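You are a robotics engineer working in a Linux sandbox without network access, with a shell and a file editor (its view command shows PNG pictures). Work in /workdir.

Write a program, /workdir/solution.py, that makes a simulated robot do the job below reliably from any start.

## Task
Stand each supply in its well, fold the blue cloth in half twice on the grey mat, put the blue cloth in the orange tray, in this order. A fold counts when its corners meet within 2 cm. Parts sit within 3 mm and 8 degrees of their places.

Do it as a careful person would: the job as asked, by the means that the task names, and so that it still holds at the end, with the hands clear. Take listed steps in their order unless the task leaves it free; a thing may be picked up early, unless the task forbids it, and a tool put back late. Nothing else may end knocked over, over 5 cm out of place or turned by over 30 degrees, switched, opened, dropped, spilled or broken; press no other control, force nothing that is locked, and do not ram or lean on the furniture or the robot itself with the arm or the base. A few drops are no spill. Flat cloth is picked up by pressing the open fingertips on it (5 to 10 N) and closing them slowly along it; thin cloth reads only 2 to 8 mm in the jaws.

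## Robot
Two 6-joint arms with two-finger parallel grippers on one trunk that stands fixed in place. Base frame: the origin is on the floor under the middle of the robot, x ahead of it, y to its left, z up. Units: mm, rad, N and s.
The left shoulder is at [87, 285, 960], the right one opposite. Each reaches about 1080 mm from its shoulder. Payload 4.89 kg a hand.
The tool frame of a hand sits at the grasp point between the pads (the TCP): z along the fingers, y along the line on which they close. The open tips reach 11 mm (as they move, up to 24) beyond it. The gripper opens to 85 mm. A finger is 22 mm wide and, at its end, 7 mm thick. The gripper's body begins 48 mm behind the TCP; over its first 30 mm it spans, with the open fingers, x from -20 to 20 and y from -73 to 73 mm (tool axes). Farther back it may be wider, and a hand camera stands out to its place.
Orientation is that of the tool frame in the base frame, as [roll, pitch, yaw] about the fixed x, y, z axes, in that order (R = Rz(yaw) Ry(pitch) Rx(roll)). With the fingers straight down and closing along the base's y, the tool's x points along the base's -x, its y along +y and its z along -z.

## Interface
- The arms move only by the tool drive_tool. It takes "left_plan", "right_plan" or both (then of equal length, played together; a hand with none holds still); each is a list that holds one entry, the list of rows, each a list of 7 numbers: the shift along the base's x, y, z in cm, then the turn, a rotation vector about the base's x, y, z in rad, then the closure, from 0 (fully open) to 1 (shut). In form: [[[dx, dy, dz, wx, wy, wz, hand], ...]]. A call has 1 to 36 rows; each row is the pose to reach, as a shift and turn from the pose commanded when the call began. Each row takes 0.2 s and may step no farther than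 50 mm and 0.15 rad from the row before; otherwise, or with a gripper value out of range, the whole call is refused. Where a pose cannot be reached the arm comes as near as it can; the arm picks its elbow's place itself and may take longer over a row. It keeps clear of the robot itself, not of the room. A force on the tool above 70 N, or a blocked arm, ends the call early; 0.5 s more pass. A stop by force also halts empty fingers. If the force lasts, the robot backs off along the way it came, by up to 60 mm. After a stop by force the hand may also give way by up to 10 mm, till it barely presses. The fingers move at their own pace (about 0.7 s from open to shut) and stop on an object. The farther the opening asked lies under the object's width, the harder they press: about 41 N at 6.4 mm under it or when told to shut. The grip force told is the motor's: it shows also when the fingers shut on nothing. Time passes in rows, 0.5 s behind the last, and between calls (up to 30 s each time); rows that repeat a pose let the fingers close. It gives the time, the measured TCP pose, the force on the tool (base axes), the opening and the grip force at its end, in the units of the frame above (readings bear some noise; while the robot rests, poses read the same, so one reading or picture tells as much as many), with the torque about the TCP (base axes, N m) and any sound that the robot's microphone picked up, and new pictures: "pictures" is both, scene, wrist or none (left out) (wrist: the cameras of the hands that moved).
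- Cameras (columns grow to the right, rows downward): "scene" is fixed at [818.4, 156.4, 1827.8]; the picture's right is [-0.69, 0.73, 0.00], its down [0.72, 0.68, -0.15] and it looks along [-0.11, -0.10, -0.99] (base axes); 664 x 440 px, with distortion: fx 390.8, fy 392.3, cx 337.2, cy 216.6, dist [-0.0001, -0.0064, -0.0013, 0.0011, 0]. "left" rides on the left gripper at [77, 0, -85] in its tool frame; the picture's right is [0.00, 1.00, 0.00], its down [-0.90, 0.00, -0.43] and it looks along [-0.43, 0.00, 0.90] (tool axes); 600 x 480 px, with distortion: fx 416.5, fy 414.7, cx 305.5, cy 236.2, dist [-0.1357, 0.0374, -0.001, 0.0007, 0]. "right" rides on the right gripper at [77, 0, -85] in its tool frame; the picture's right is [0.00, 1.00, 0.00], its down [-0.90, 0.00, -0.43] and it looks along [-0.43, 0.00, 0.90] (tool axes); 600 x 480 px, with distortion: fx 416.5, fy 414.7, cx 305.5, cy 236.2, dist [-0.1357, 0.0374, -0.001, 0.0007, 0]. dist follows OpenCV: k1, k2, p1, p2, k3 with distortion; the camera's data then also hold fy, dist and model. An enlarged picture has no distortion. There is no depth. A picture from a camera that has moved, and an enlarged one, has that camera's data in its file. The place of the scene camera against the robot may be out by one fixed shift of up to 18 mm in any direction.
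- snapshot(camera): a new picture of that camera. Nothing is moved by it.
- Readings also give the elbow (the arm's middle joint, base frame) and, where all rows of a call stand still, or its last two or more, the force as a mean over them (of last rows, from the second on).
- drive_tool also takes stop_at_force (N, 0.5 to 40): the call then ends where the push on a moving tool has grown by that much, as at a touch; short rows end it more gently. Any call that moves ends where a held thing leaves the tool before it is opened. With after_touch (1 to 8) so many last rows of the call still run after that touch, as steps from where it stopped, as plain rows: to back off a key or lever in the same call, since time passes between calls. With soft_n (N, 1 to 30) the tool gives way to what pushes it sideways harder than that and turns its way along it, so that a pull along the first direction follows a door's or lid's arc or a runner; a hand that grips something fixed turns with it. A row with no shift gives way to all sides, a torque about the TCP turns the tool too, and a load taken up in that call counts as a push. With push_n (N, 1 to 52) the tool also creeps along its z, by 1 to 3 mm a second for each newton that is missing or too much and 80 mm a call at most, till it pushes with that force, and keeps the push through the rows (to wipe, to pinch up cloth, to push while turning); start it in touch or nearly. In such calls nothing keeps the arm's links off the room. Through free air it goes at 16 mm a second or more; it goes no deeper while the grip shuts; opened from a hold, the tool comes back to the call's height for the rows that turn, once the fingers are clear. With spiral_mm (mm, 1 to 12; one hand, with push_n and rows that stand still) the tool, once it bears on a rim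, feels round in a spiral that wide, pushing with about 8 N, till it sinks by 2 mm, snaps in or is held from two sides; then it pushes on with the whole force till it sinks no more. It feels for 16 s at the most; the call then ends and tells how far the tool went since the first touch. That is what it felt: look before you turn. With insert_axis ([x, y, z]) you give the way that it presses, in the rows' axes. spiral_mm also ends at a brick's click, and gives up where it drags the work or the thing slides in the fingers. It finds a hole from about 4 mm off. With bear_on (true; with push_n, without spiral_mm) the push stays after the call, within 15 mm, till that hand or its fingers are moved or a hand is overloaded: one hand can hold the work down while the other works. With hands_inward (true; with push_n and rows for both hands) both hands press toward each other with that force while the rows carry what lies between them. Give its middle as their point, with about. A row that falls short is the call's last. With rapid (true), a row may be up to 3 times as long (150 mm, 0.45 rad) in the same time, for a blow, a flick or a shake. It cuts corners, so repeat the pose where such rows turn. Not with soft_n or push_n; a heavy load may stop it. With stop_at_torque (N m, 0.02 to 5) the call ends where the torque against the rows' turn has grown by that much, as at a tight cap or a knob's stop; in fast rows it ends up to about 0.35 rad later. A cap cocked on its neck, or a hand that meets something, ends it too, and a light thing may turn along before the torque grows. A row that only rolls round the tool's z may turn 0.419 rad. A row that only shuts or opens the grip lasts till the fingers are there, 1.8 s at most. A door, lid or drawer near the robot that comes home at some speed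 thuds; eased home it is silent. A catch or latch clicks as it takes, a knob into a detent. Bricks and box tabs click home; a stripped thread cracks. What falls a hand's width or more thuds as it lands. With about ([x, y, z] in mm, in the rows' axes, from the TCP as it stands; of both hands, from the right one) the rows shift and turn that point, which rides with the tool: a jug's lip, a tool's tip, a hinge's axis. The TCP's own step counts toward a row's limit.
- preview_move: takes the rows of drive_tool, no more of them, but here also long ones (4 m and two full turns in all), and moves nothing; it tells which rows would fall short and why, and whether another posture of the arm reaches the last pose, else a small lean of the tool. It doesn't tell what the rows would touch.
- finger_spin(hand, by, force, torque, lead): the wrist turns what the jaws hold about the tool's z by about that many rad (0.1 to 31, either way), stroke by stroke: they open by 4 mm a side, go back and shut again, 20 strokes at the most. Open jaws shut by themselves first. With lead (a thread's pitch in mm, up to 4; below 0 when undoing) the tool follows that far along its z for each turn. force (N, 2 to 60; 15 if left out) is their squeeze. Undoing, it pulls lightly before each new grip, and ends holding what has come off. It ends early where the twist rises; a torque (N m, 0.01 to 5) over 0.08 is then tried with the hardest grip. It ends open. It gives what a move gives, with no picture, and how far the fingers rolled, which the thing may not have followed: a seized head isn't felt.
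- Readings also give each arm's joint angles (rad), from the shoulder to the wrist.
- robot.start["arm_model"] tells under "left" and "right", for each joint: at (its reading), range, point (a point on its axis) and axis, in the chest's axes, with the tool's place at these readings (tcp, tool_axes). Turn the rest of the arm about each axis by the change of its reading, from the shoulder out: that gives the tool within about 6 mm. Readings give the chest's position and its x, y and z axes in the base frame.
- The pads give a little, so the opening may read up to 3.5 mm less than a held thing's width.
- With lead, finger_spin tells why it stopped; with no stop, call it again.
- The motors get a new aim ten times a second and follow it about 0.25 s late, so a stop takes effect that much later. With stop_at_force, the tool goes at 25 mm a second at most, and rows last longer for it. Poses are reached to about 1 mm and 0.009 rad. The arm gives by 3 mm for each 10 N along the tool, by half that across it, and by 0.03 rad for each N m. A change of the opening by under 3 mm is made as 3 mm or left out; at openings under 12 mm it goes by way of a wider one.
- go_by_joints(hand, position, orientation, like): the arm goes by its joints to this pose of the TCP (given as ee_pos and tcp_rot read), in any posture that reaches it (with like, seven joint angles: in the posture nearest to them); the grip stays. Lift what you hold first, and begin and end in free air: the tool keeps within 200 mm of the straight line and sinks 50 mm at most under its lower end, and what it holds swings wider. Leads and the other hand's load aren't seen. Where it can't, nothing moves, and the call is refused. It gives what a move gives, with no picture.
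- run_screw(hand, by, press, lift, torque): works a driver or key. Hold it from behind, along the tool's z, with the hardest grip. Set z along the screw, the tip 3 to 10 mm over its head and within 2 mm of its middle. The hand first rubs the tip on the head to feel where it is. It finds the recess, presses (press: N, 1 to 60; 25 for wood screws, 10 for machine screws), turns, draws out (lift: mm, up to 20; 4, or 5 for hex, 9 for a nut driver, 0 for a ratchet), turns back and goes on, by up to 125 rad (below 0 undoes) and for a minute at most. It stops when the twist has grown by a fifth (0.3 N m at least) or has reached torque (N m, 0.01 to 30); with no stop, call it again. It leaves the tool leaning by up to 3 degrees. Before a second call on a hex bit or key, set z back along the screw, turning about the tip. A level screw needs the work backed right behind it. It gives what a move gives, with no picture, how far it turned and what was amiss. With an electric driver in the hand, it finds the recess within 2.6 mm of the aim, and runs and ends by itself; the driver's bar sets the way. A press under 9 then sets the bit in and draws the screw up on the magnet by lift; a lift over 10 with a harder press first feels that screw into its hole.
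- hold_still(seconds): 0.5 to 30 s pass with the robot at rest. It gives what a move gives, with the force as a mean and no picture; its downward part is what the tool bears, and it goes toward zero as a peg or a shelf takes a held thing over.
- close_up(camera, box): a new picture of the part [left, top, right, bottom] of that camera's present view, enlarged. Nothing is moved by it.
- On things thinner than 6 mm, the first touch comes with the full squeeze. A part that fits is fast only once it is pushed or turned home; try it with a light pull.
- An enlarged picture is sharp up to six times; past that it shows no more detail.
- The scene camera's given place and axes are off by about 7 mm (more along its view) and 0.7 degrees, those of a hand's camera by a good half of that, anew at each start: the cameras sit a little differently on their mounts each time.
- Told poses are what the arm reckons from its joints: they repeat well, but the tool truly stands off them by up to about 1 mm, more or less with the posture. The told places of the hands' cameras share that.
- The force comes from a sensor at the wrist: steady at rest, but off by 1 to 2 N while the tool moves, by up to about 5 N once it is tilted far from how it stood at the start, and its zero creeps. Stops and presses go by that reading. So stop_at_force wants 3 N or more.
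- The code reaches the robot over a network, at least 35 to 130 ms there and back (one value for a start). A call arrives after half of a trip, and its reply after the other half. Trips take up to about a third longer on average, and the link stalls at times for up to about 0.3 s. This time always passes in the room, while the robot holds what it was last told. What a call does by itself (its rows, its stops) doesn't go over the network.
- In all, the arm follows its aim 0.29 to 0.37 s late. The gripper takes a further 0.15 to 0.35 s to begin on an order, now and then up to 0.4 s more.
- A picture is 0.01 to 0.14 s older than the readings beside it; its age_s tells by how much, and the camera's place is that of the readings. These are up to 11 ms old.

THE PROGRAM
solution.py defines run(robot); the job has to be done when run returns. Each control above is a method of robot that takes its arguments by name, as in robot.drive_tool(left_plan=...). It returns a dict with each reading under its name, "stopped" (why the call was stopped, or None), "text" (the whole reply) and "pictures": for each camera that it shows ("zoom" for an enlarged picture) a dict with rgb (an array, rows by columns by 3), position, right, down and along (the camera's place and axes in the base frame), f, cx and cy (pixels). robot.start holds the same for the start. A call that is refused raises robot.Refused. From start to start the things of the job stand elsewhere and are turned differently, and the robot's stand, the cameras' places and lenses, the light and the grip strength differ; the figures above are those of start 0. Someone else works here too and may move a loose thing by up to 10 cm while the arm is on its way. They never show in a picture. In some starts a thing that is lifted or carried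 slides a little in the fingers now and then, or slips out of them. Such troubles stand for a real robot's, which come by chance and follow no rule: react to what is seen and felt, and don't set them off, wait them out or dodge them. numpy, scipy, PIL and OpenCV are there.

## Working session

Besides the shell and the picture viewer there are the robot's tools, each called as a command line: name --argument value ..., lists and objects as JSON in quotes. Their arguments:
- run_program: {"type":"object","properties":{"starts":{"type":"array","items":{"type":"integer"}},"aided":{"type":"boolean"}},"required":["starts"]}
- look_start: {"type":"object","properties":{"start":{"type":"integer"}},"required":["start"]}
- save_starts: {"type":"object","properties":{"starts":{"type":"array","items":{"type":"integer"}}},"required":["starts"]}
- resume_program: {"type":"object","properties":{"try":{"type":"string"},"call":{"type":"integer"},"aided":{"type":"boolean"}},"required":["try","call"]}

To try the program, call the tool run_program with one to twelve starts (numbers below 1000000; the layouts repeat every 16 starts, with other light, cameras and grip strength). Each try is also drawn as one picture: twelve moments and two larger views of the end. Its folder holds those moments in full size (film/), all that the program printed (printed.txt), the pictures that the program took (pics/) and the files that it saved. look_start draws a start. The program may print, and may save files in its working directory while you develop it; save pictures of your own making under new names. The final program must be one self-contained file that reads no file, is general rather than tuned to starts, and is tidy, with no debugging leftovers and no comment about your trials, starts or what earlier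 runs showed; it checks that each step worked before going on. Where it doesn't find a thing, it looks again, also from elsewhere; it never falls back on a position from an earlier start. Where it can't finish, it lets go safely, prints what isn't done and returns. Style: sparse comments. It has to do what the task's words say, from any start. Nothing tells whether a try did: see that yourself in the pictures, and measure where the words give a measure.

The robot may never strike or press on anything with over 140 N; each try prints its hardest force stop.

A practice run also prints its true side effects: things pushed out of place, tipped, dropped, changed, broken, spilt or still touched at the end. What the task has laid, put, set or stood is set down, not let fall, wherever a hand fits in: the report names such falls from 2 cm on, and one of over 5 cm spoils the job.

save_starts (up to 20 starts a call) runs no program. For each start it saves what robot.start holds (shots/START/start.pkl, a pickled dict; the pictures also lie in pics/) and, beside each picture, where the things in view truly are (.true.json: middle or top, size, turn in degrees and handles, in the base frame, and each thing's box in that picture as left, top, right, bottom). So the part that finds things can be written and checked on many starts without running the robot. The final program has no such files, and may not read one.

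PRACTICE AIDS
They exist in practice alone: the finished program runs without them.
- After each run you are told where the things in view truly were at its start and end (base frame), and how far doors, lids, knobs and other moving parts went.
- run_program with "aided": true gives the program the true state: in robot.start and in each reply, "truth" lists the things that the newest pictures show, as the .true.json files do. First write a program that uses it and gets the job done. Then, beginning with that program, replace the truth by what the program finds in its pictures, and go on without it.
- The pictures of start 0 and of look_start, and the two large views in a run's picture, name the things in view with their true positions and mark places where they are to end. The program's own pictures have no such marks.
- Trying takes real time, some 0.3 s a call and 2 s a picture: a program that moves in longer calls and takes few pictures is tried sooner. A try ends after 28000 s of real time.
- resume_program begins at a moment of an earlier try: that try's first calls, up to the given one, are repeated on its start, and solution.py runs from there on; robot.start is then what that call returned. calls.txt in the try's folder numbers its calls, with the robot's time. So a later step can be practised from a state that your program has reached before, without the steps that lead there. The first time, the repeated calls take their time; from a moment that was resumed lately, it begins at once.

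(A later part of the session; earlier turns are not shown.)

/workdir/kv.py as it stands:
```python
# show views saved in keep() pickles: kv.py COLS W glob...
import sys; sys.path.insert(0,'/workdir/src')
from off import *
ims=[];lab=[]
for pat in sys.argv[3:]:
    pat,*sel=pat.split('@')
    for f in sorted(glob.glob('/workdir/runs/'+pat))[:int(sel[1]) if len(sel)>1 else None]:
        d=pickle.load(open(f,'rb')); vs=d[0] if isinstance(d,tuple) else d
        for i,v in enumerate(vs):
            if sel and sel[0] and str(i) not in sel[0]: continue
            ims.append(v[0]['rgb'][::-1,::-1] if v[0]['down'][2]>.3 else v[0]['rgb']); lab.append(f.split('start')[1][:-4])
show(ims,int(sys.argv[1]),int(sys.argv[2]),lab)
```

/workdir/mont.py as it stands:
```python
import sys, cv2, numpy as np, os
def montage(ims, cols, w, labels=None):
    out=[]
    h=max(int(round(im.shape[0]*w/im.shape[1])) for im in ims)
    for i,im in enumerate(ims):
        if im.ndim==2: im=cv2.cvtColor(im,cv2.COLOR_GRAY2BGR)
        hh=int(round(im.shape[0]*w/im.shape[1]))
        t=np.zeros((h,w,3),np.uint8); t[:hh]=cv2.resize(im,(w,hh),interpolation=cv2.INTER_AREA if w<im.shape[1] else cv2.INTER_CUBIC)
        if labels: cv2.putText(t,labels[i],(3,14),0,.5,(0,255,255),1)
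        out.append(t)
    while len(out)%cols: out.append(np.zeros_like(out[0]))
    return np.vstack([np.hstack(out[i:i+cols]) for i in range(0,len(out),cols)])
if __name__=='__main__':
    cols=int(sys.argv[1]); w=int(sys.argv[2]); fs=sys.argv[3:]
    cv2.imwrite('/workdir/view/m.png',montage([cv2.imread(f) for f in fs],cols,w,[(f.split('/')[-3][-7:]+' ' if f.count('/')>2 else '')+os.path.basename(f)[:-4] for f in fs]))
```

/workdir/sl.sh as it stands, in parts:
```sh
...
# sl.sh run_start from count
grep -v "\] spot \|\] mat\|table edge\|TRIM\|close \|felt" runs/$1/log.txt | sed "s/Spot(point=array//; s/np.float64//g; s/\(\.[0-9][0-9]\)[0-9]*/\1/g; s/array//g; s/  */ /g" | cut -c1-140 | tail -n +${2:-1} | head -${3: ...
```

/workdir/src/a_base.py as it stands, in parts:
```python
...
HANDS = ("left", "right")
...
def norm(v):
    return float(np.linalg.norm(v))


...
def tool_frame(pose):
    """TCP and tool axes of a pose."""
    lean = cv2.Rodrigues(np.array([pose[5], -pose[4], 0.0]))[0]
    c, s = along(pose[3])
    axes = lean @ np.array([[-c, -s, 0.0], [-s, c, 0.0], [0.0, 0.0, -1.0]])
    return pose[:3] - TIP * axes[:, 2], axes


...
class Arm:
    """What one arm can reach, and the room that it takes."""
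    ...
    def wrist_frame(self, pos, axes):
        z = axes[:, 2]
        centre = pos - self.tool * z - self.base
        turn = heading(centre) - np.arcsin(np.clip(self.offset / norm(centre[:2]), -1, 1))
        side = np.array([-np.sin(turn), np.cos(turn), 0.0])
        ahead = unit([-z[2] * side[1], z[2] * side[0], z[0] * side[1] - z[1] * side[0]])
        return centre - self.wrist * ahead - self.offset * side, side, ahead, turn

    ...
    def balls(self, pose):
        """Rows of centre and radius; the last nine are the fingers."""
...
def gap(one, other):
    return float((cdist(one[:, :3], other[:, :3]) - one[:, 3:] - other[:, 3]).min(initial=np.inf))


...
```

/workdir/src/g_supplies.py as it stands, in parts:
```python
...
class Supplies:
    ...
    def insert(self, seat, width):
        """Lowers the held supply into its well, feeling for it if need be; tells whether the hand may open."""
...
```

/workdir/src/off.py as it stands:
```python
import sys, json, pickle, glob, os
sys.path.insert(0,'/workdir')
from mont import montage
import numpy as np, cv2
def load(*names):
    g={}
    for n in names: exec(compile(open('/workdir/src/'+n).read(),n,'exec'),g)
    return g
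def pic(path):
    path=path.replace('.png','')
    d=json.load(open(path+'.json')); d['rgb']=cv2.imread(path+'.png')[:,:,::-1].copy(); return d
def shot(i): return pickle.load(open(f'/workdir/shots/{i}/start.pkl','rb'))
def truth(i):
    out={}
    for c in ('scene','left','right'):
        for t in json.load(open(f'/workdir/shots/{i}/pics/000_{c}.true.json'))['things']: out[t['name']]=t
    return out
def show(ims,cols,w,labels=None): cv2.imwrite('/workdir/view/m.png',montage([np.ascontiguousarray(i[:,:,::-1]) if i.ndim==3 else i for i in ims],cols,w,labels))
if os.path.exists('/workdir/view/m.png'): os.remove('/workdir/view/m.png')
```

```bash
cd /workdir && cat > sp.py <<'EOF'
# S moves whose holds were at two neighbouring true corners, and how they came out
import sys,glob,re,numpy as np
def cs(l):
    m=re.search(r"(-?\d+ -?\d+ \d+\|){3}-?\d+ -?\d+ \d+",l); return np.array([[float(x) for x in c.split()] for c in m[0].split('|')]) if m else None
H=lambda s:{h:np.array([float(v) for v in re.split('[ ;]',m)]) for h,m in re.findall(r'([LR])\(([^)]*)\)',s)}
f=lambda v:','.join(f'{x:.0f}' for x in v)
for n in sys.argv[1:]:
  for r in sorted(glob.glob(f'runs/{n}'),key=lambda r:int(re.search(r'start(\d+)',r)[1])):
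    L=open(r+'/log.txt').readlines()
    for i,l in enumerate(L):
        if 'MOVE' in l and '(250.0' in l:
            e=next((x for x in range(i,len(L)) if 'SEEN' in L[x]),None)
            t=[x for x in L[i:e] if ' taut:' in x]; d=[x for x in L[i:e] if ' down:' in x]
            if not t or e is None or cs(t[0]) is None: continue
            c=cs(t[0]); h=H(t[0]); k=[np.linalg.norm(c-h[s][:3],axis=1).argmin() for s in 'LR']; ds=[np.linalg.norm(c[j]-h[s][:3]) for j,s in zip(k,'LR')]
            if max(ds)>50 or (k[0]-k[1])%2==0: continue
            lo=[j for j in range(4) if j not in k]
            if c[lo,2].max()>860: continue
            c2=cs(L[e]); hd=H(d[0]); w=hd['L'][:2]-h['L'][:2]; w/=np.linalg.norm(w)
            print(r.split('start')[1],L[e].split()[2],'inset',f(ds),'span %.0f'%np.linalg.norm(h['L'][:3]-h['R'][:3]),'lowz',f(c[lo,2]-743),'ahead',f((c[lo,:2]-h['L'][:2])@w),'hem %.0f'%np.linalg.norm(c[lo[0]]-c[lo[1]]),'dir %.0f'%np.degrees(np.arctan2(w[1],w[0])),'-> open',re.search(r'open ([\d.]+)',L[e])[1],'len',f(-(c2[lo,:2]-hd['L'][:2])@w),'hem %.0f top %.0f'%(np.linalg.norm(c2[lo[0]]-c2[lo[1]]),np.linalg.norm(c2[k[0]]-c2[k[1]])))
EOF
python3 sp.py '044_start*' | cut -c1-120; python3 kv.py 6 280 '044_start20/k01[458]_look.pkl@0' '044_start[09]/k002_look.pkl@0'  '044_start1[468]/k002_look.pkl@0' '044_start5/k04[2-5]_look.pkl@0'
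```

```text
0 k2 inset 33,29 span 130 lowz 65,111 ahead -35,22 hem 74 dir -180 -> open 0.48 len 193,98 hem 96 top 183
0 k3 inset 35,27 span 212 lowz 62,66 ahead -11,-3 hem 213 dir -1 -> open 0.87 len 222,217 hem 251 top 232
0 k17 inset 30,40 span 152 lowz 54,97 ahead -27,45 hem 159 dir -91 -> open 0.58 len 205,93 hem 148 top 172
0 k18 inset 24,23 span 177 lowz 69,48 ahead -12,25 hem 201 dir -1 -> open 0.79 len 209,168 hem 233 top 214
3 k2 inset 35,42 span 166 lowz 30,62 ahead 29,-33 hem 194 dir -1 -> open 0.89 len 212,215 hem 254 top 218
3 k23 inset 29,24 span 202 lowz 57,75 ahead -23,-4 hem 231 dir -1 -> open 0.85 len 212,199 hem 233 top 230
3 k46 inset 30,28 span 193 lowz 113,85 ahead 26,10 hem 203 dir 90 -> open 0.59 len 138,163 hem 202 top 221
3 k48 inset 35,22 span 167 lowz 106,71 ahead 18,-46 hem 198 dir -1 -> open 0.72 len 159,212 hem 190 top 208
3 k52 inset 4,12 span 171 lowz 83,106 ahead -12,11 hem 208 dir -46 -> open 0.71 len 177,153 hem 252 top 173
3 k54 inset 30,26 span 162 lowz 70,57 ahead 15,-2 hem 198 dir -0 -> open 0.76 len 164,223 hem 207 top 194
3 k58 inset 22,30 span 196 lowz 95,68 ahead -24,-34 hem 199 dir -179 -> open 0.75 len 185,219 hem 204 top 223
3 k59 inset 20,44 span 179 lowz 107,87 ahead -20,8 hem 169 dir 90 -> open 0.66 len 174,198 hem 189 top 215
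4 k3 inset 40,30 span 192 lowz 68,38 ahead -51,8 hem 222 dir 45 -> open 0.89 len 216,218 hem 251 top 230
4 k30 inset 43,27 span 185 lowz 40,78 ahead 16,-17 hem 209 dir 44 -> open 0.88 len 212,174 hem 240 top 235
5 k3 inset 21,38 span 185 lowz 32,67 ahead 30,-51 hem 238 dir -1 -> open 0.94 len 195,228 hem 257 top 226
5 k22 inset 34,22 span 187 lowz 42,63 ahead 25,11 hem 200 dir 89 -> open 0.8 len 201,135 hem 201 top 207
5 k39 inset 27,25 span 184 lowz 42,96 ahead -30,-21 hem 204 dir -180 -> open 0.8 len 218,132 hem 233 top 223
5 k44 inset 31,17 span 231 lowz 37,65 ahead -11,-23 hem 222 dir 44 -> open 0.91 len 226,201 hem 229 top 233
5 k49 inset 32,22 span 214 lowz 59,70 ahead -8,-33 hem 220 dir -46 -> open 0.82 len 190,206 hem 214 top 206
5 k53 inset 19,19 span 208 lowz 68,63 ahead -13,-16 hem 221 dir -46 -> open 0.8 len 195,197 hem 214 top 227
5 k60 inset 21,15 span 214 lowz 52,81 ahead -28,-40 hem 229 dir -46 -> open 0.9 len 214,199 hem 229 top 233
9 k2 inset 39,24 span 177 lowz 96,73 ahead 23,-45 hem 185 dir -180 -> open 0.71 len 151,217 hem 170 top 211
9 k3 inset 29,28 span 196 lowz 60,76 ahead -12,5 hem 238 dir -1 -> open 0.81 len 222,186 hem 242 top 239
9 k21 inset 29,19 span 166 lowz 61,94 ahead 8,46 hem 140 dir -0 -> open 0.57 len 224,138 hem 146 top 178
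9 k25 inset 30,7 span 168 lowz 75,86 ahead 6,3 hem 44 dir -0 -> open 0.61 len 223,175 hem 77 top 171
9 k29 inset 3,23 span 147 lowz 69,76 ahead 6,1 hem 162 dir -89 -> open 0.66 len 169,205 hem 116 top 158
9 k31 inset 20,6 span 142 lowz 70,49 ahead -2,-7 hem 66 dir -1 -> open 0.59 len 223,196 hem 144 top 145
9 k34 inset 34,26 span 190 lowz 37,70 ahead -3,-24 hem 231 dir 89 -> open 0.92 len 207,183 hem 221 top 246
10 k2 inset 37,21 span 176 lowz 35,60 ahead 42,-25 hem 218 dir -180 -> open 0.88 len 206,216 hem 256 top 226
10 k22 inset 19,26 span 192 lowz 37,61 ahead 21,6 hem 222 dir -90 -> open 0.87 len 216,220 hem 254 top 223
10 k38 inset 27,37 span 199 lowz 61,37 ahead -17,0 hem 238 dir 44 -> open 0.91 len 220,206 hem 250 top 241
11 k3 inset 50,30 span 200 lowz 48,105 ahead -9,25 hem 193 dir 44 -> open 0.72 len 208,89 hem 235 top 216
11 k5 inset 9,30 span 200 lowz 36,66 ahead 19,-11 hem 213 dir 44 -> open 0.89 len 217,216 hem 254 top 217
11 k26 inset 26,35 span 191 lowz 68,82 ahead 6,1 hem 210 dir 44 -> open 0.84 len 198,196 hem 236 top 229
13 k2 inset 37,22 span 177 lowz 33,62 ahead 44,-36 hem 223 dir -180 -> open 0.86 len 213,222 hem 255 top 217
13 k20 inset 24,29 span 200 lowz 37,69 ahead 28,5 hem 227 dir -180 -> open 0.84 len 155,220 hem 245 top 227
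13 k39 inset 22,27 span 192 lowz 80,49 ahead -73,0 hem 179 dir -1 -> open 0.78 len 212,219 hem 241 top 197
14 k2 inset 39,27 span 163 lowz 91,68 ahead -53,-24 hem 145 dir -180 -> open 0.57 len 207,217 hem 117 top 163
14 k4 inset 23,24 span 203 lowz 59,84 ahead 15,3 hem 204 dir -180 -> open 0.9 len 209,185 hem 230 top 238
14 k31 inset 36,5 span 199 lowz 86,86 ahead -32,-52 hem 180 dir -179 -> open 0.81 len 195,185 hem 226 top 192
14 k34 inset 30,27 span 191 lowz 64,65 ahead -3,-24 hem 217 dir -1 -> open 0.8 len 211,204 hem 229 top 217
14 k38 inset 17,23 span 223 lowz 54,58 ahead -16,-39 hem 237 dir 45 -> open 0.88 len 215,207 hem 232 top 211
16 k3 inset 24,19 span 200 lowz 75,27 ahead -30,-9 hem 218 dir -1 -> open 0.92 len 227,227 hem 251 top 242
16 k21 inset 20,20 span 200 lowz 65,22 ahead 42,-10 hem 217 dir -180 -> open 0.82 len 151,225 hem 242 top 236
18 k2 inset 43,37 span 178 lowz 85,68 ahead 9,-36 hem 145 dir -179 -> open 0.76 len 200,206 hem 202 top 220
18 k3 inset 21,26 span 180 lowz 55,46 ahead -5,15 hem 217 dir -1 -> open 0.84 len 212,181 hem 220 top 214
18 k17 inset 20,38 span 182 lowz 106,69 ahead 20,-6 hem 168 dir -90 -> open 0.72 len 143,208 hem 245 top 222
18 k24 inset 39,5 span 121 lowz 84,67 ahead -12,-18 hem 110 dir -179 -> open 0.62 len 189,199 hem 126 top 128
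18 k26 inset 40,17 span 125 lowz 47,84 ahead -1,-46 hem 124 dir 89 -> open 0.62 len 198,203 hem 164 top 111
18 k27 inset 46,39 span 138 lowz 73,67 ahead -24,7 hem 147 dir -90 -> open 0.63 len 174,208 hem 157 top 200
18 k29 inset 24,14 span 142 lowz 93,85 ahead -4,-16 hem 204 dir -180 -> open 0.7 len 197,170 hem 224 top 150
18 k30 inset 26,24 span 154 lowz 92,76 ahead -21,-26 hem 146 dir -0 -> open 0.78 len 176,190 hem 187 top 208
20 k5 inset 39,17 span 175 lowz 115,35 ahead 7,-18 hem 137 dir 44 -> open 0.7 len 136,216 hem 207 top 174
20 k13 inset 36,47 span 190 lowz 43,94 ahead -6,27 hem 148 dir 44 -> open 0.73 len 213,181 hem 182 top 201
20 k14 inset 42,32 span 166 lowz 65,83 ahead 20,-24 hem 207 dir 44 -> open 0.74 len 113,216 hem 215 top 203
20 k23 inset 41,19 span 117 lowz 79,59 ahead -10,17 hem 157 dir 44 -> open 0.64 len 159,196 hem 218 top 136
20 k24 inset 37,16 span 198 lowz 74,89 ahead -25,-14 hem 205 dir 44 -> open 0.79 len 197,183 hem 205 top 234
```

View /workdir/view/m.png

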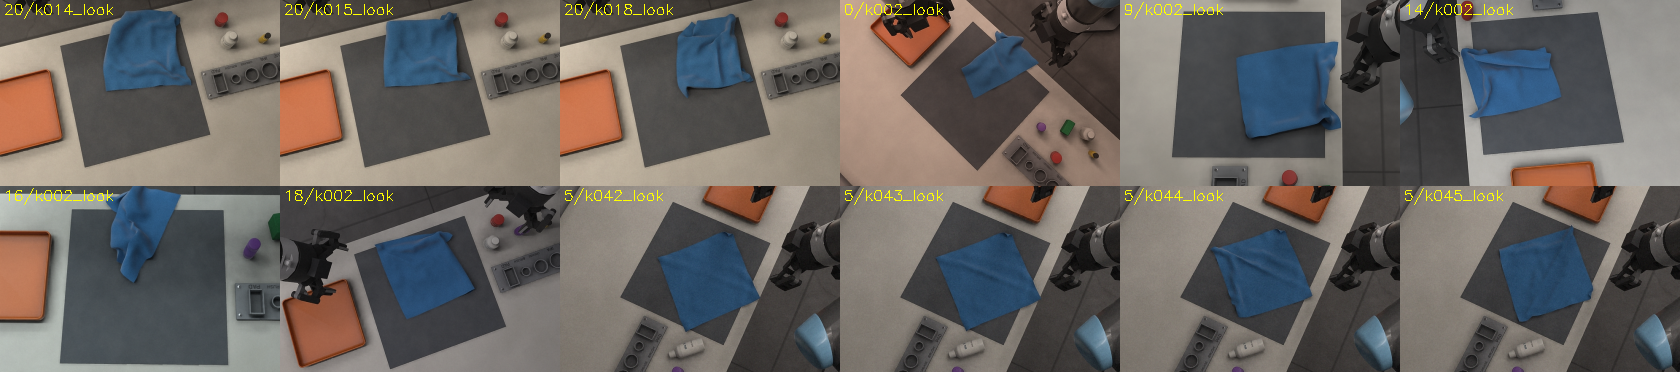

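```bash
cd /workdir && python3 fe.py 044 | awk '/F 2/{p=1} p' | sed 's/moved by approach.*by bite/bite/; s/044_//' > /tmp/a.txt; python3 fo.py 044 | awk '/F 2/{p=1} p' | sed -E 's/044_[0-9]+ hand. //; s/lean.*near@laid/n@l/; s/side.*//' > /tmp/b.txt; paste /tmp/a.txt /tmp/b.txt | cut -c1-190; grep -h "STOPPED" runs/04[34]_start*/log.txt | sed -E 's/[LR]\([^)]*\) F\([^)]*\)//g' | cut -c1-170; grep -A1 TROUBLE runs/044_start4/log.txt | head -2 | sed 's/  */ /g' | cut -c1-420
```

```text
F 2	F 2
0 k28 idx[1 1 2 2] est-true [4 2 0 2] z[-3 -4 9 0] bite [-1 0 0 0]	bite [11 14] tip@laid -13 n@l [-14 -13] z[28 31] far@end [ 9 10] over [-15 0] 
3 k32 idx[0 0 3 3] est-true [ 1 -11 4 0] z[-2 11 0 1] bite [1 0 0 0]	bite [10 -1] tip@laid -12 n@l [-12 -11] z[30 18] far@end [3 3] over [7 2] 
4 k11 idx[0 0 3 3] est-true [1 3 2 3] z[-1 0 0 5] bite [1 2 0 0]	bite [10 11] tip@laid -9 n@l [-5 2] z[22 20] far@end [5 5] over [-7 5] 
4 k42 idx[1 1 2 2] est-true [ 6 1 2 -1] z[-1 -1 11 0] bite [ 0 -1 0 1]	bite [17 13] tip@laid -13 n@l [-6 -2] z[27 23] far@end [ 7 11] over [-13 -6] 
5 k10 idx[1 1 2 2] est-true [ 3 -1 5 3] z[ 2 -5 7 0] bite [1 1 0 0]	bite [4 8] tip@laid -8 n@l [-9 -8] z[27 28] far@end [1 3] over [ 6 14] 
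5 k31 idx[1 1 2 2] est-true [ 4 -1 2 3] z[1 0 8 0] bite [0 0 0 0]	bite [ 6 11] tip@laid -9 n@l [-10 -8] z[30 30] far@end [0 1] over [ 7 10] 
10 k9 idx[0 0 3 3] est-true [ 0 0 2 -1] z[-9 4 0 3] bite [-1 0 0 0]	bite [12 11] tip@laid -14 n@l [-14 -14] z[31 28] far@end [0 0] over [4 2] 
10 k45 idx[0 0 3 3] est-true [ 6 -3 -1 1] z[ 0 -16 8 2] bite [ 0 -1 0 0]	bite [ 7 15] tip@laid -13 n@l [-13 -12] z[28 33] far@end [ 7 10] over [-3 5] 
11 k13 idx[0 0 3 3] est-true [-2 -2 2 2] z[15 0 7 0] bite [-3 2 0 0]	bite [3 8] tip@laid -12 n@l [-11 -10] z[26 28] far@end [0 1] over [ 7 14] 
11 k36 idx[1 1 2 2] est-true [-5 1 0 1] z[-15 1 4 4] bite [10 3 0 0]	bite [-6 7] tip@laid -12 n@l [-14 -8] z[14 26] far@end [6 7] over [-15 3] 
13 k12 idx[1 1 2 2] est-true [0 4 0 3] z[-9 -3 0 5] bite [1 1 0 0]	bite [ 7 11] tip@laid -10 n@l [-8 -6] z[29 30] far@end [10 13] over [-9 4] 
13 k29 idx[1 1 2 2] est-true [ 6 -1 3 1] z[ 0 -9 13 2] bite [1 0 0 0]	bite [ 6 12] tip@laid -10 n@l [-10 -10] z[29 31] far@end [3 7] over [ 7 15] 
13 k47 idx[1 1 2 2] est-true [0 4 2 2] z[-10 -2 5 8] bite [-2 0 0 0]	bite [10 12] tip@laid -11 n@l [-11 -11] z[31 30] far@end [6 7] over [3 8] 
14 k12 idx[1 1 2 2] est-true [1 8 2 4] z[-12 2 0 14] bite [9 1 0 0]	bite [-2 13] tip@laid -9 n@l [-11 -5] z[19 33] far@end [2 5] over [ 2 13] 
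16 k10 idx[1 1 2 2] est-true [-2 -1 -2 0] z[-5 2 7 0] bite [0 0 0 0]	bite [6 7] tip@laid -15 n@l [-15 -15] z[27 25] far@end [0 1] over [ 0 -1] 
16 k28 idx[1 1 2 2] est-true [2 0 1 1] z[-3 1 10 0] bite [1 0 0 0]	bite [7 6] tip@laid -10 n@l [-11 -10] z[28 24] far@end [5 7] over [-1 -1] 
[994|339.3] STOPPED:  w2.0  w3.2 left hand out of reach, approached as far as the arm can: row 15 (row 15: the arm would meet the other arm; short by 9.0 mm and 0.017 rad
[126|63.5] STOPPED:  w0.0  w2.8 stopped in row 19 (left hand): the held thing left the tool; the commanded pose is now the measured one ('836 -73 743|806 -12 823|857 -118
[633|295.4] STOPPED:  w2.5  w0.0 stopped in row 25 (right hand): the held thing left the tool; the commanded pose is now the measured one ('726 -170 782|773 -102 955|850 
[780] TRAVEL TROUBLE {'left': array([ 490.1, 420. , 1040.2, 0. , 0. , 0. ]), 'right': array([ 462.795, -318.235, 744.615, -0.037, -0.188, -1.44 ])}
[780|423.6] TT: L(483.8 293.7 1038.8;-0.16 0.03 -0.06) F(0.0 0.7 0.1) w75.2 R(450.6 -387.2 797.9;0.09 -0.08 -1.13) F(-1.2 0.0 0.7) w75.2 right hand out of reach, approached as far as the arm can: row 16 (row 16: the arm would meet the robot's body; short by 14.0 mm and 0.052 rad) ('474 -345 741|488 -340 734|485 -339 742|493 -337 743', 0.28, 772.0)
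```

```bash
cd /workdir && grep -E "SEEN|corners|MOVE|shove|pinch|taut" runs/044_start20/log.txt | head -15 | sed -E 's/^\[[0-9|.]+\] //; s/array//g; s/np.float64//g; s/  +/ /g; s/gaps.*//; s/F\([^)]*\)//g' | cut -c1-230; python3 kv.py 6 280 '044_start20/k00[2-5]_look.pkl'; cat > /tmp/c1.py <<'EOF'
import sys; sys.path.insert(0,'/workdir/src')
from off import *
import re
globals().update(load('a_base.py','b_plan.py')); np.set_printoptions(precision=0,suppress=True,linewidth=200)
A={h:Arm(shot(4),h) for h in HANDS}
for p in ([450.6,-387.2,797.9,0.09,-0.08,-1.13],[462.8,-318.2,744.6,-0.037,-0.188,-1.44]):
    b=A['right'].balls(np.array(p)); print(A['right'].wrist_frame(*tool_frame(np.array(p)))[3], b[[0,4,8,9,17]].ravel())
res=[]
for f in glob.glob('/workdir/runs/04[034]_start*/log.txt'):
    for l in open(f):
        for h,m in re.findall(r' ([LR])\(([^)]*;[^)]*)\)',l):
            p=np.array([float(v) for v in re.split('[ ;]',m)]); a=A['left' if h=='L' else 'right']; b=a.balls(p)
            res.append((round(norm(b[17,:2])),round(norm(b[4,:2])),round(norm(b[0,:2])),h,'TT' in l,round(b[17,2])))
print(sorted(res)[:12]); print(sorted(res,key=lambda r:r[2])[:8])
EOF
python3 /tmp/c1.py
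```

```text
SEEN k1 [ 607. -613.] [193. 183.] 0.3 692 -513 743|635 -599 743|606 -702 746|533 -524 743 open 0.33 
corners (([ 533., -523., 743.]), -1.03, (2.26)) (([ 692., -514., 742.]), -1.91, (0.62)) (([ 701., -562., 767.]), 2.82, (0.43))
shove 0.0 1 ((([ 544.453, -459.29 ]), (-1.0)),)
SEEN k2 [ 553. -443.] [245. 160.] 0.33 677 -459 743|558 -498 743|454 -528 743|551 -362 743 open 0.36 
corners (([ 551., -361., 744.]), -1.74, (2.37)) (([ 453., -528., 744.]), 1.4, (2.25)) (([ 678., -459., 744.]), -2.45, (1.4)) (([ 560., -509., 750.]), 1.14, (0.92)) (([ 658., -502., 763.]), 2.48, (0.75))
MOVE 1.77 (250.0, 250.0) [([ 639., -487.]), ([ 547., -385.])]
pinch: R(624.8 -476.9 746.1;-0.65 -0.29 0.22)  w6.3 L(544.4 -402.4 745.8;-1.73 -0.04 -0.27)  w2.3 ('654 -457 743|566 -479 743|446 -524 743|558 -374 763', 0.29, 781.0)
taut: L(377.8 -559.5 1003.9;-1.57 0.05 -0.69)  w2.3 R(486.1 -666.9 1006.5;-0.00 -0.36 0.01)  w4.3 stopped in row 15 (right han ('497 -637 997|512 -668 862|400 -573 775|386 -525 1008', 0.15, 1027.0)
SEEN k3 [ 575. -477.] [243. 221.] 0.71 702 -427 741|611 -594 743|414 -506 743|578 -320 742 open 0.71 
corners (([ 413., -506., 744.]), 0.16, (2.44)) (([ 577., -324., 744.]), -1.6, (1.71)) (([ 564., -337., 744.]), -1.42, 1.5) (([ 606., -599., 744.]), 1.72, 1.5) (([ 704., -431., 743.]), -1.71, (1.28))
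MOVE 1.88 (250.0, 250.0) [([ 701., -455.]), ([ 568., -360.])]
pinch: R(700.8 -453.8 748.8;1.43 0.06 0.35)  w4.0 L(571.3 -377.4 746.0;1.72 0.03 -0.18)  w0.0 ('713 -434 741|606 -593 743|426 -460 741|570 -337 765', 0.64, 776.0)
SEEN k4 [ 587. -468.] [245. 216.] 0.72 718 -436 741|606 -593 743|426 -466 742|582 -318 741 open 0.71 
corners (([ 427., -466., 743.]), -0.07, (2.57)) (([ 582., -322., 744.]), -1.53, (1.76)) (([ 732., -473., 744.]), -3.07, 1.5) (([ 618., -601., 742.]), 2.11, (1.22)) (([ 725., -485., 764.]), 2.4, (0.48))
MOVE 2.64 (250.0, 250.0) [([ 708., -475.]), ([ 583., -346.])]
0.31404797868429074 [  19. -293.  960.   62.  123. -259. 1142.   62.  227. -225. 1324.   62.  281. -390. 1324.   64.  216. -191. 1324.   64.]
0.456550321831135 [   1. -300.  960.   62.  153. -225. 1088.   62.  306. -150. 1216.   62.  383. -306. 1216.   64.  290. -118. 1216.   64.]
[(74, 186, 368, 'L', False, 1121), (75, 189, 367, 'L', False, 1134), (78, 180, 370, 'L', False, 1073), (79, 179, 370, 'L', False, 1067), (80, 190, 365, 'L', False, 1140), (83, 175, 371, 'L', False, 1024), (84, 175, 371, 'L', False, 1014), (86, 188, 364, 'L', False, 1129), (86, 188, 364, 'L', False, 1131), (86, 193, 362, 'L', False, 1158), (88, 190, 363, 'L', False, 1139), (89, 199, 360, 'L', False, 1184)]
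[(476, 351, 290, 'R', False, 1072), (441, 345, 290, 'R', False, 1204), (452, 345, 290, 'R', False, 1161), (461, 350, 290, 'R', False, 1153), (408, 330, 290, 'R', False, 1232), (406, 329, 290, 'R', False, 1237), (476, 354, 290, 'R', False, 1110), (461, 347, 290, 'R', False, 1128)]
```

View /workdir/view/m.png

```text
The path /workdir/view/m.png does not exist. Please provide a valid path.
```

```bash
cd /workdir && cat > /tmp/c1.py <<'EOF'
import sys; sys.path.insert(0,'/workdir/src')
from off import *
import re
globals().update(load('a_base.py','b_plan.py')); np.set_printoptions(precision=0,suppress=True,linewidth=200)
A={h:Arm(shot(4),h) for h in HANDS}
res=[]
for f in glob.glob('/workdir/runs/0[34]?_start*/log.txt'):
    if int(f.split('/')[-2][:3])<35: continue
    for l in open(f):
        for h,m in re.findall(r' ([LR])\(([^)]*;[^)]*)\)',l):
            p=np.array([float(v) for v in re.split('[ ;]',m)]); hand='left' if h=='L' else 'right'; a=A[hand]; b=a.balls(p)
            why=re.search(hand+r" hand out of reach[^(]*\(row \d+: ([^;]*)",l); fr=tool_frame(p)
            res.append((round(gap(b[54:63],b[18:36])),round(gap(b[49:54],b[18:28])),round(float(fr[1][:,2]@a.wrist_frame(*fr)[1]*np.sign(a.offset)),2),f.split('/')[-2],h,why and why[1][-16:]))
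print(*sorted(r for r in res if not r[5])[:8],sep='\n'); print(*sorted(r for r in res if r[5] and 'body' in r[5])[:14],sep='\n')
EOF
python3 /tmp/c1.py
```

```text
(-21, 24, -0.89, '044_start4', 'R', None)
(-21, 24, -0.89, '044_start4', 'R', None)
(-20, 24, -0.89, '044_start4', 'R', None)
(-20, 24, -0.89, '044_start4', 'R', None)
(-16, 9, -0.61, '037_start14', 'L', None)
(-15, 37, -0.77, '042_start53', 'L', None)
(-1, 32, -0.82, '044_start4', 'R', None)
(-1, 32, -0.82, '044_start4', 'R', None)
(20, 22, -0.9, '044_start4', 'R', "the robot's body")
(20, 23, -0.89, '044_start4', 'R', "the robot's body")
(29, 26, -0.87, '044_start4', 'R', "the robot's body")
(29, 27, -0.86, '044_start4', 'R', "the robot's body")
(35, 30, -0.84, '044_start4', 'R', "the robot's body")
(35, 30, -0.84, '044_start4', 'R', "the robot's body")
```

```bash
cd /workdir && wc -l src/*.py && cat build.sh && cat src/h_run.py && cat src/dbg.py && cat src/logwrap.py
```

```text
   308 src/a_base.py
   149 src/b_plan.py
   248 src/c_room.py
   192 src/d_see.py
    88 src/dbg.py
   606 src/e_cloth.py
    10 src/exp.py
    20 src/exp_fold.py
    31 src/exp_loop.py
     6 src/exp_sup.py
   124 src/f_find.py
   289 src/g_supplies.py
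    34 src/h_run.py
    11 src/kin_test.py
    13 src/logwrap.py
    19 src/off.py
   387 src/old2_e_cloth.py
   422 src/old3_e_cloth.py
   541 src/old4_e_cloth.py
   464 src/old5_e_cloth.py
   508 src/old6_e_cloth.py
   213 src/old_base.py
    66 src/old_dbg.py
   288 src/old_e_cloth.py
   116 src/x_edge.py
  5153 total
#!/bin/bash
cd /workdir/src && cat "$@" > ../solution.py && python3 -m py_compile ../solution.py && date


# ---------------------------------------------------------------- the job

def let_go(body):
    """Sets down whatever a hand still holds."""
    for hand in HANDS:
        if body.opening[hand] == 0 and body.width(hand) > 0.5:
            body.move(hand, raised(body.aim[hand], min(USUAL_TABLE_HEIGHT + 10 - body.aim[hand][2], 0)), stop_at_force=5)
            body.grip([hand], body.width(hand) + 16)
            body.move(hand, raised(body.aim[hand], 110))


def run(robot):
    body, bench = Body(robot), None
    steps = ["standing the supplies in their wells", "folding the cloth twice", "putting the cloth in the tray"]
    undone = steps
    try:
        bench = Bench(body)
        bench.calibrate()
        supplies, cloth = Supplies(bench), Cloth(bench)
        supplies.stand_all()
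        try:
            cloth.fold_and_stow()
        finally:
            undone = steps[1 + (cloth.folds == 2):]
        undone = steps[:1]
        supplies.stand_all()
        print("Done: the supplies stand in their wells and the cloth lies folded in the tray.")
    except (Failure, robot.Refused) as reason:
        print(f"Not done: {', '.join(undone)} ({reason}).")
        let_go(body)
    if bench:
        bench.plan.park()

import time, pickle, os
T0 = time.time()
np.set_printoptions(precision=3, suppress=True, linewidth=200)
def note(*a):
    print(f"[{time.time()-T0:.0f}]", *[np.round(x,2) if isinstance(x,float) else x for x in a], flush=True)
def tthing(state, name):
    for t in state.get('truth') or []:
        if t['name'] == name: return t
def tcloth(state): return tthing(state,'blue cloth')
def rep(b, tag, hands=HANDS):
    s = b.state
    t = None if NOCLOTH else tcloth(s)
    extra = [l for l in s['text'].split('\n') if not any(l.startswith(k) for k in ('clock','left_','right_','chest','left joints','right joints'))]
    f=lambda v,n=0: ' '.join(f'{x:.{n}f}' for x in v)
    print(f"[{time.time()-T0:.0f}|{s.get('clock')}] {tag}:", *[f"{h[0].upper()}({f(b.pose(h)[:3],1)};{f(b.pose(h)[3:],2)}) F({f(s[h+'_ft_force'],1)}) w{s[h+'_gripper_width']}" for h in hands], *[e[:28] if 'as much' in e else e[:200] for e in extra], ('|'.join(f(c) for c in t['own_corners']), t['lies_open'], t['top_z']) if t and 'own_corners' in t else t or '', flush=True)
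def fix_start(robot):
    if 'arm_model' not in robot.start:
        robot.start['arm_model'] = pickle.load(open('/workdir/shots/0/start.pkl','rb'))['arm_model']
def layout():
    return int(os.getcwd().split('start')[-1].split('_')[0]) % 16
NKEEP=[0]
def keep(tag, obj):
    NKEEP[0]+=1
    pickle.dump(tuple(tuple(o) if isinstance(o,tuple) else o for o in obj), open(f'k{NKEEP[0]:03d}_{tag}.pkl','wb'))
def vdump(b, views): return [(v.picture, v.camera, b.error[v.camera]) for v in views]
QUICK=False;NOCLOTH=False
def peek(be, cams=('scene',)):
    for c in cams:
        if c=='scene': be.body.enlarge(be.scene, be.square(be.middle, 200, be.z))
        else: be.body.look(c)
def tr(b):
    t=tcloth(b.robot.snapshot(camera='scene')) if b.robot.start.get('truth') else None
    if t: note('TRUE', '|'.join(' '.join(f'{x:.0f}' for x in c) for c in t['own_corners']), t['lies_open'], t['top_z'])
def save_bench(be):
    d={k:v for k,v in be.__dict__.items() if k not in('body','plan','scene','watch','views')}
    pickle.dump((d, vdump(be.body,be.watch), be.body.error), open('bench.pkl','wb'))
def load_bench(b, path):
    d,w,e=pickle.load(open(path,'rb'))
    be=Bench.__new__(Bench); be.__dict__.update(d); be.body=b; b.error.update(e); be.plan=Planner(b,be.table); be.plan.front=np.r_[along(be.angle), be.middle @ along(be.angle) - 215]
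    be.watch=[View(*x) for x in w]; be.scene=be.watch[0]; return be
def get_bench(b):
    import glob
    if b.robot.start['clock']>1:
        n=os.getcwd().split('start')[-1].split('_')[0]
        return load_bench(b, sorted(glob.glob(f'/workdir/runs/*_start{n}/bench.pkl'))[-1])
    be=Bench(b); be.calibrate(); save_bench(be); return be
def variant():
    q=open('/workdir/variants.txt').read().strip().split('\n')
    open('/workdir/variants.txt','w').write('\n'.join(q[1:] or q))
    note('VARIANT',q[0]); return eval('dict('+q[0]+')')
def gaps(b):
    c=np.array(tcloth(b.robot.snapshot(camera='scene'))['own_corners']); note('GAPS', *[f'{i}{j}:{norm(c[i]-c[j]):.0f}' for i,j in combinations(range(4),2)])
def seen(c, views, sight, near):
    b=c.body; t=tcloth(b.robot.snapshot(camera='scene')) if b.robot.start.get('truth') else None
    keep("look", (vdump(b, views), c.bench.white, near, c.z, t, c.open_side))
    sh=sight.shape()
    note(f'SEEN k{NKEEP[0]}', sh.centre.round(), sh.sides.round(), round(area(sh.outline)/62500,2), tfmt(t))
def tfmt(t):
    if not t: return ''
    c=np.array(t['own_corners'])
    return '|'.join(' '.join(f'{x:.0f}' for x in k) for k in c)+f" open {t['lies_open']} gaps "+' '.join(f'{norm(c[i]-c[j]):.0f}' for i,j in ((0,1),(2,3),(0,3),(1,2),(0,2),(1,3)))
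def rel(c, tag, d):
    t=tcloth(c.body.robot.snapshot(camera='scene'))
    if t:
        k=np.array(t['own_corners']); d=unit(d); q=(k[:,:2]-k[:,:2].mean(0))@np.array([d,across(d)]).T
        note('REL',tag,'|'.join(f'{a:.0f} {b:.0f} {z-743:.0f}' for (a,b),z in zip(q,k[:,2])), tfmt(t).split('open')[1])
LEAD1=0.;LEAD2=2.
MAXT=5;MAXS=3;TWICE=False
def tsup(b,sp):
    for t in (b.robot.snapshot(camera='scene').get('truth') if b.robot.start.get('truth') else []):
        if sp.name in t['name']: note('TRUE',sp.name,t['centre'],t['yaw'],'tilt',t.get('tilt'))
MAXF=12
FORCE=[]
def forced(a):
    if a in FORCE: FORCE.remove(a); note('FORCED'); return True
    return False
def startno(): return int(os.getcwd().split('start')[-1].split('_')[0])

FUMBLE=0; FUMBLED=set()
def fumble(S,sp,route):
    if sp in FUMBLED or len(FUMBLED)>=FUMBLE: return None
    FUMBLED.add(sp); b=S.body; h=S.hand
    rng=np.random.default_rng(int(os.getcwd().split('start')[-1].split('_')[0])*7+len(FUMBLED))
    part=rng.uniform(0.1,0.7); p=route[0]+(route[1]-route[0])*part
    p[4:]+=rng.choice([-1,1])*0.5*along(p[3]+(np.pi/2 if sp.half_length and b.width(h)<30 else 0))
    b.move(h,route[0],p,speed=90); b.grip([h],70,70,70); b.move(h,raised(b.aim[h],50)); b.grip([h],0); note('FUMBLE',sp.name,p)
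    return 'dropped'

_run = run
def run(robot):
    import sys, traceback
    keep = sys.stdout
    sys.stdout = open('log.txt', 'w', buffering=1)
    fix_start(robot)
    try:
        _run(robot)
    except Exception:
        traceback.print_exc(file=sys.stdout); traceback.print_exc(file=keep)
    finally:
        sys.stdout = keep
```

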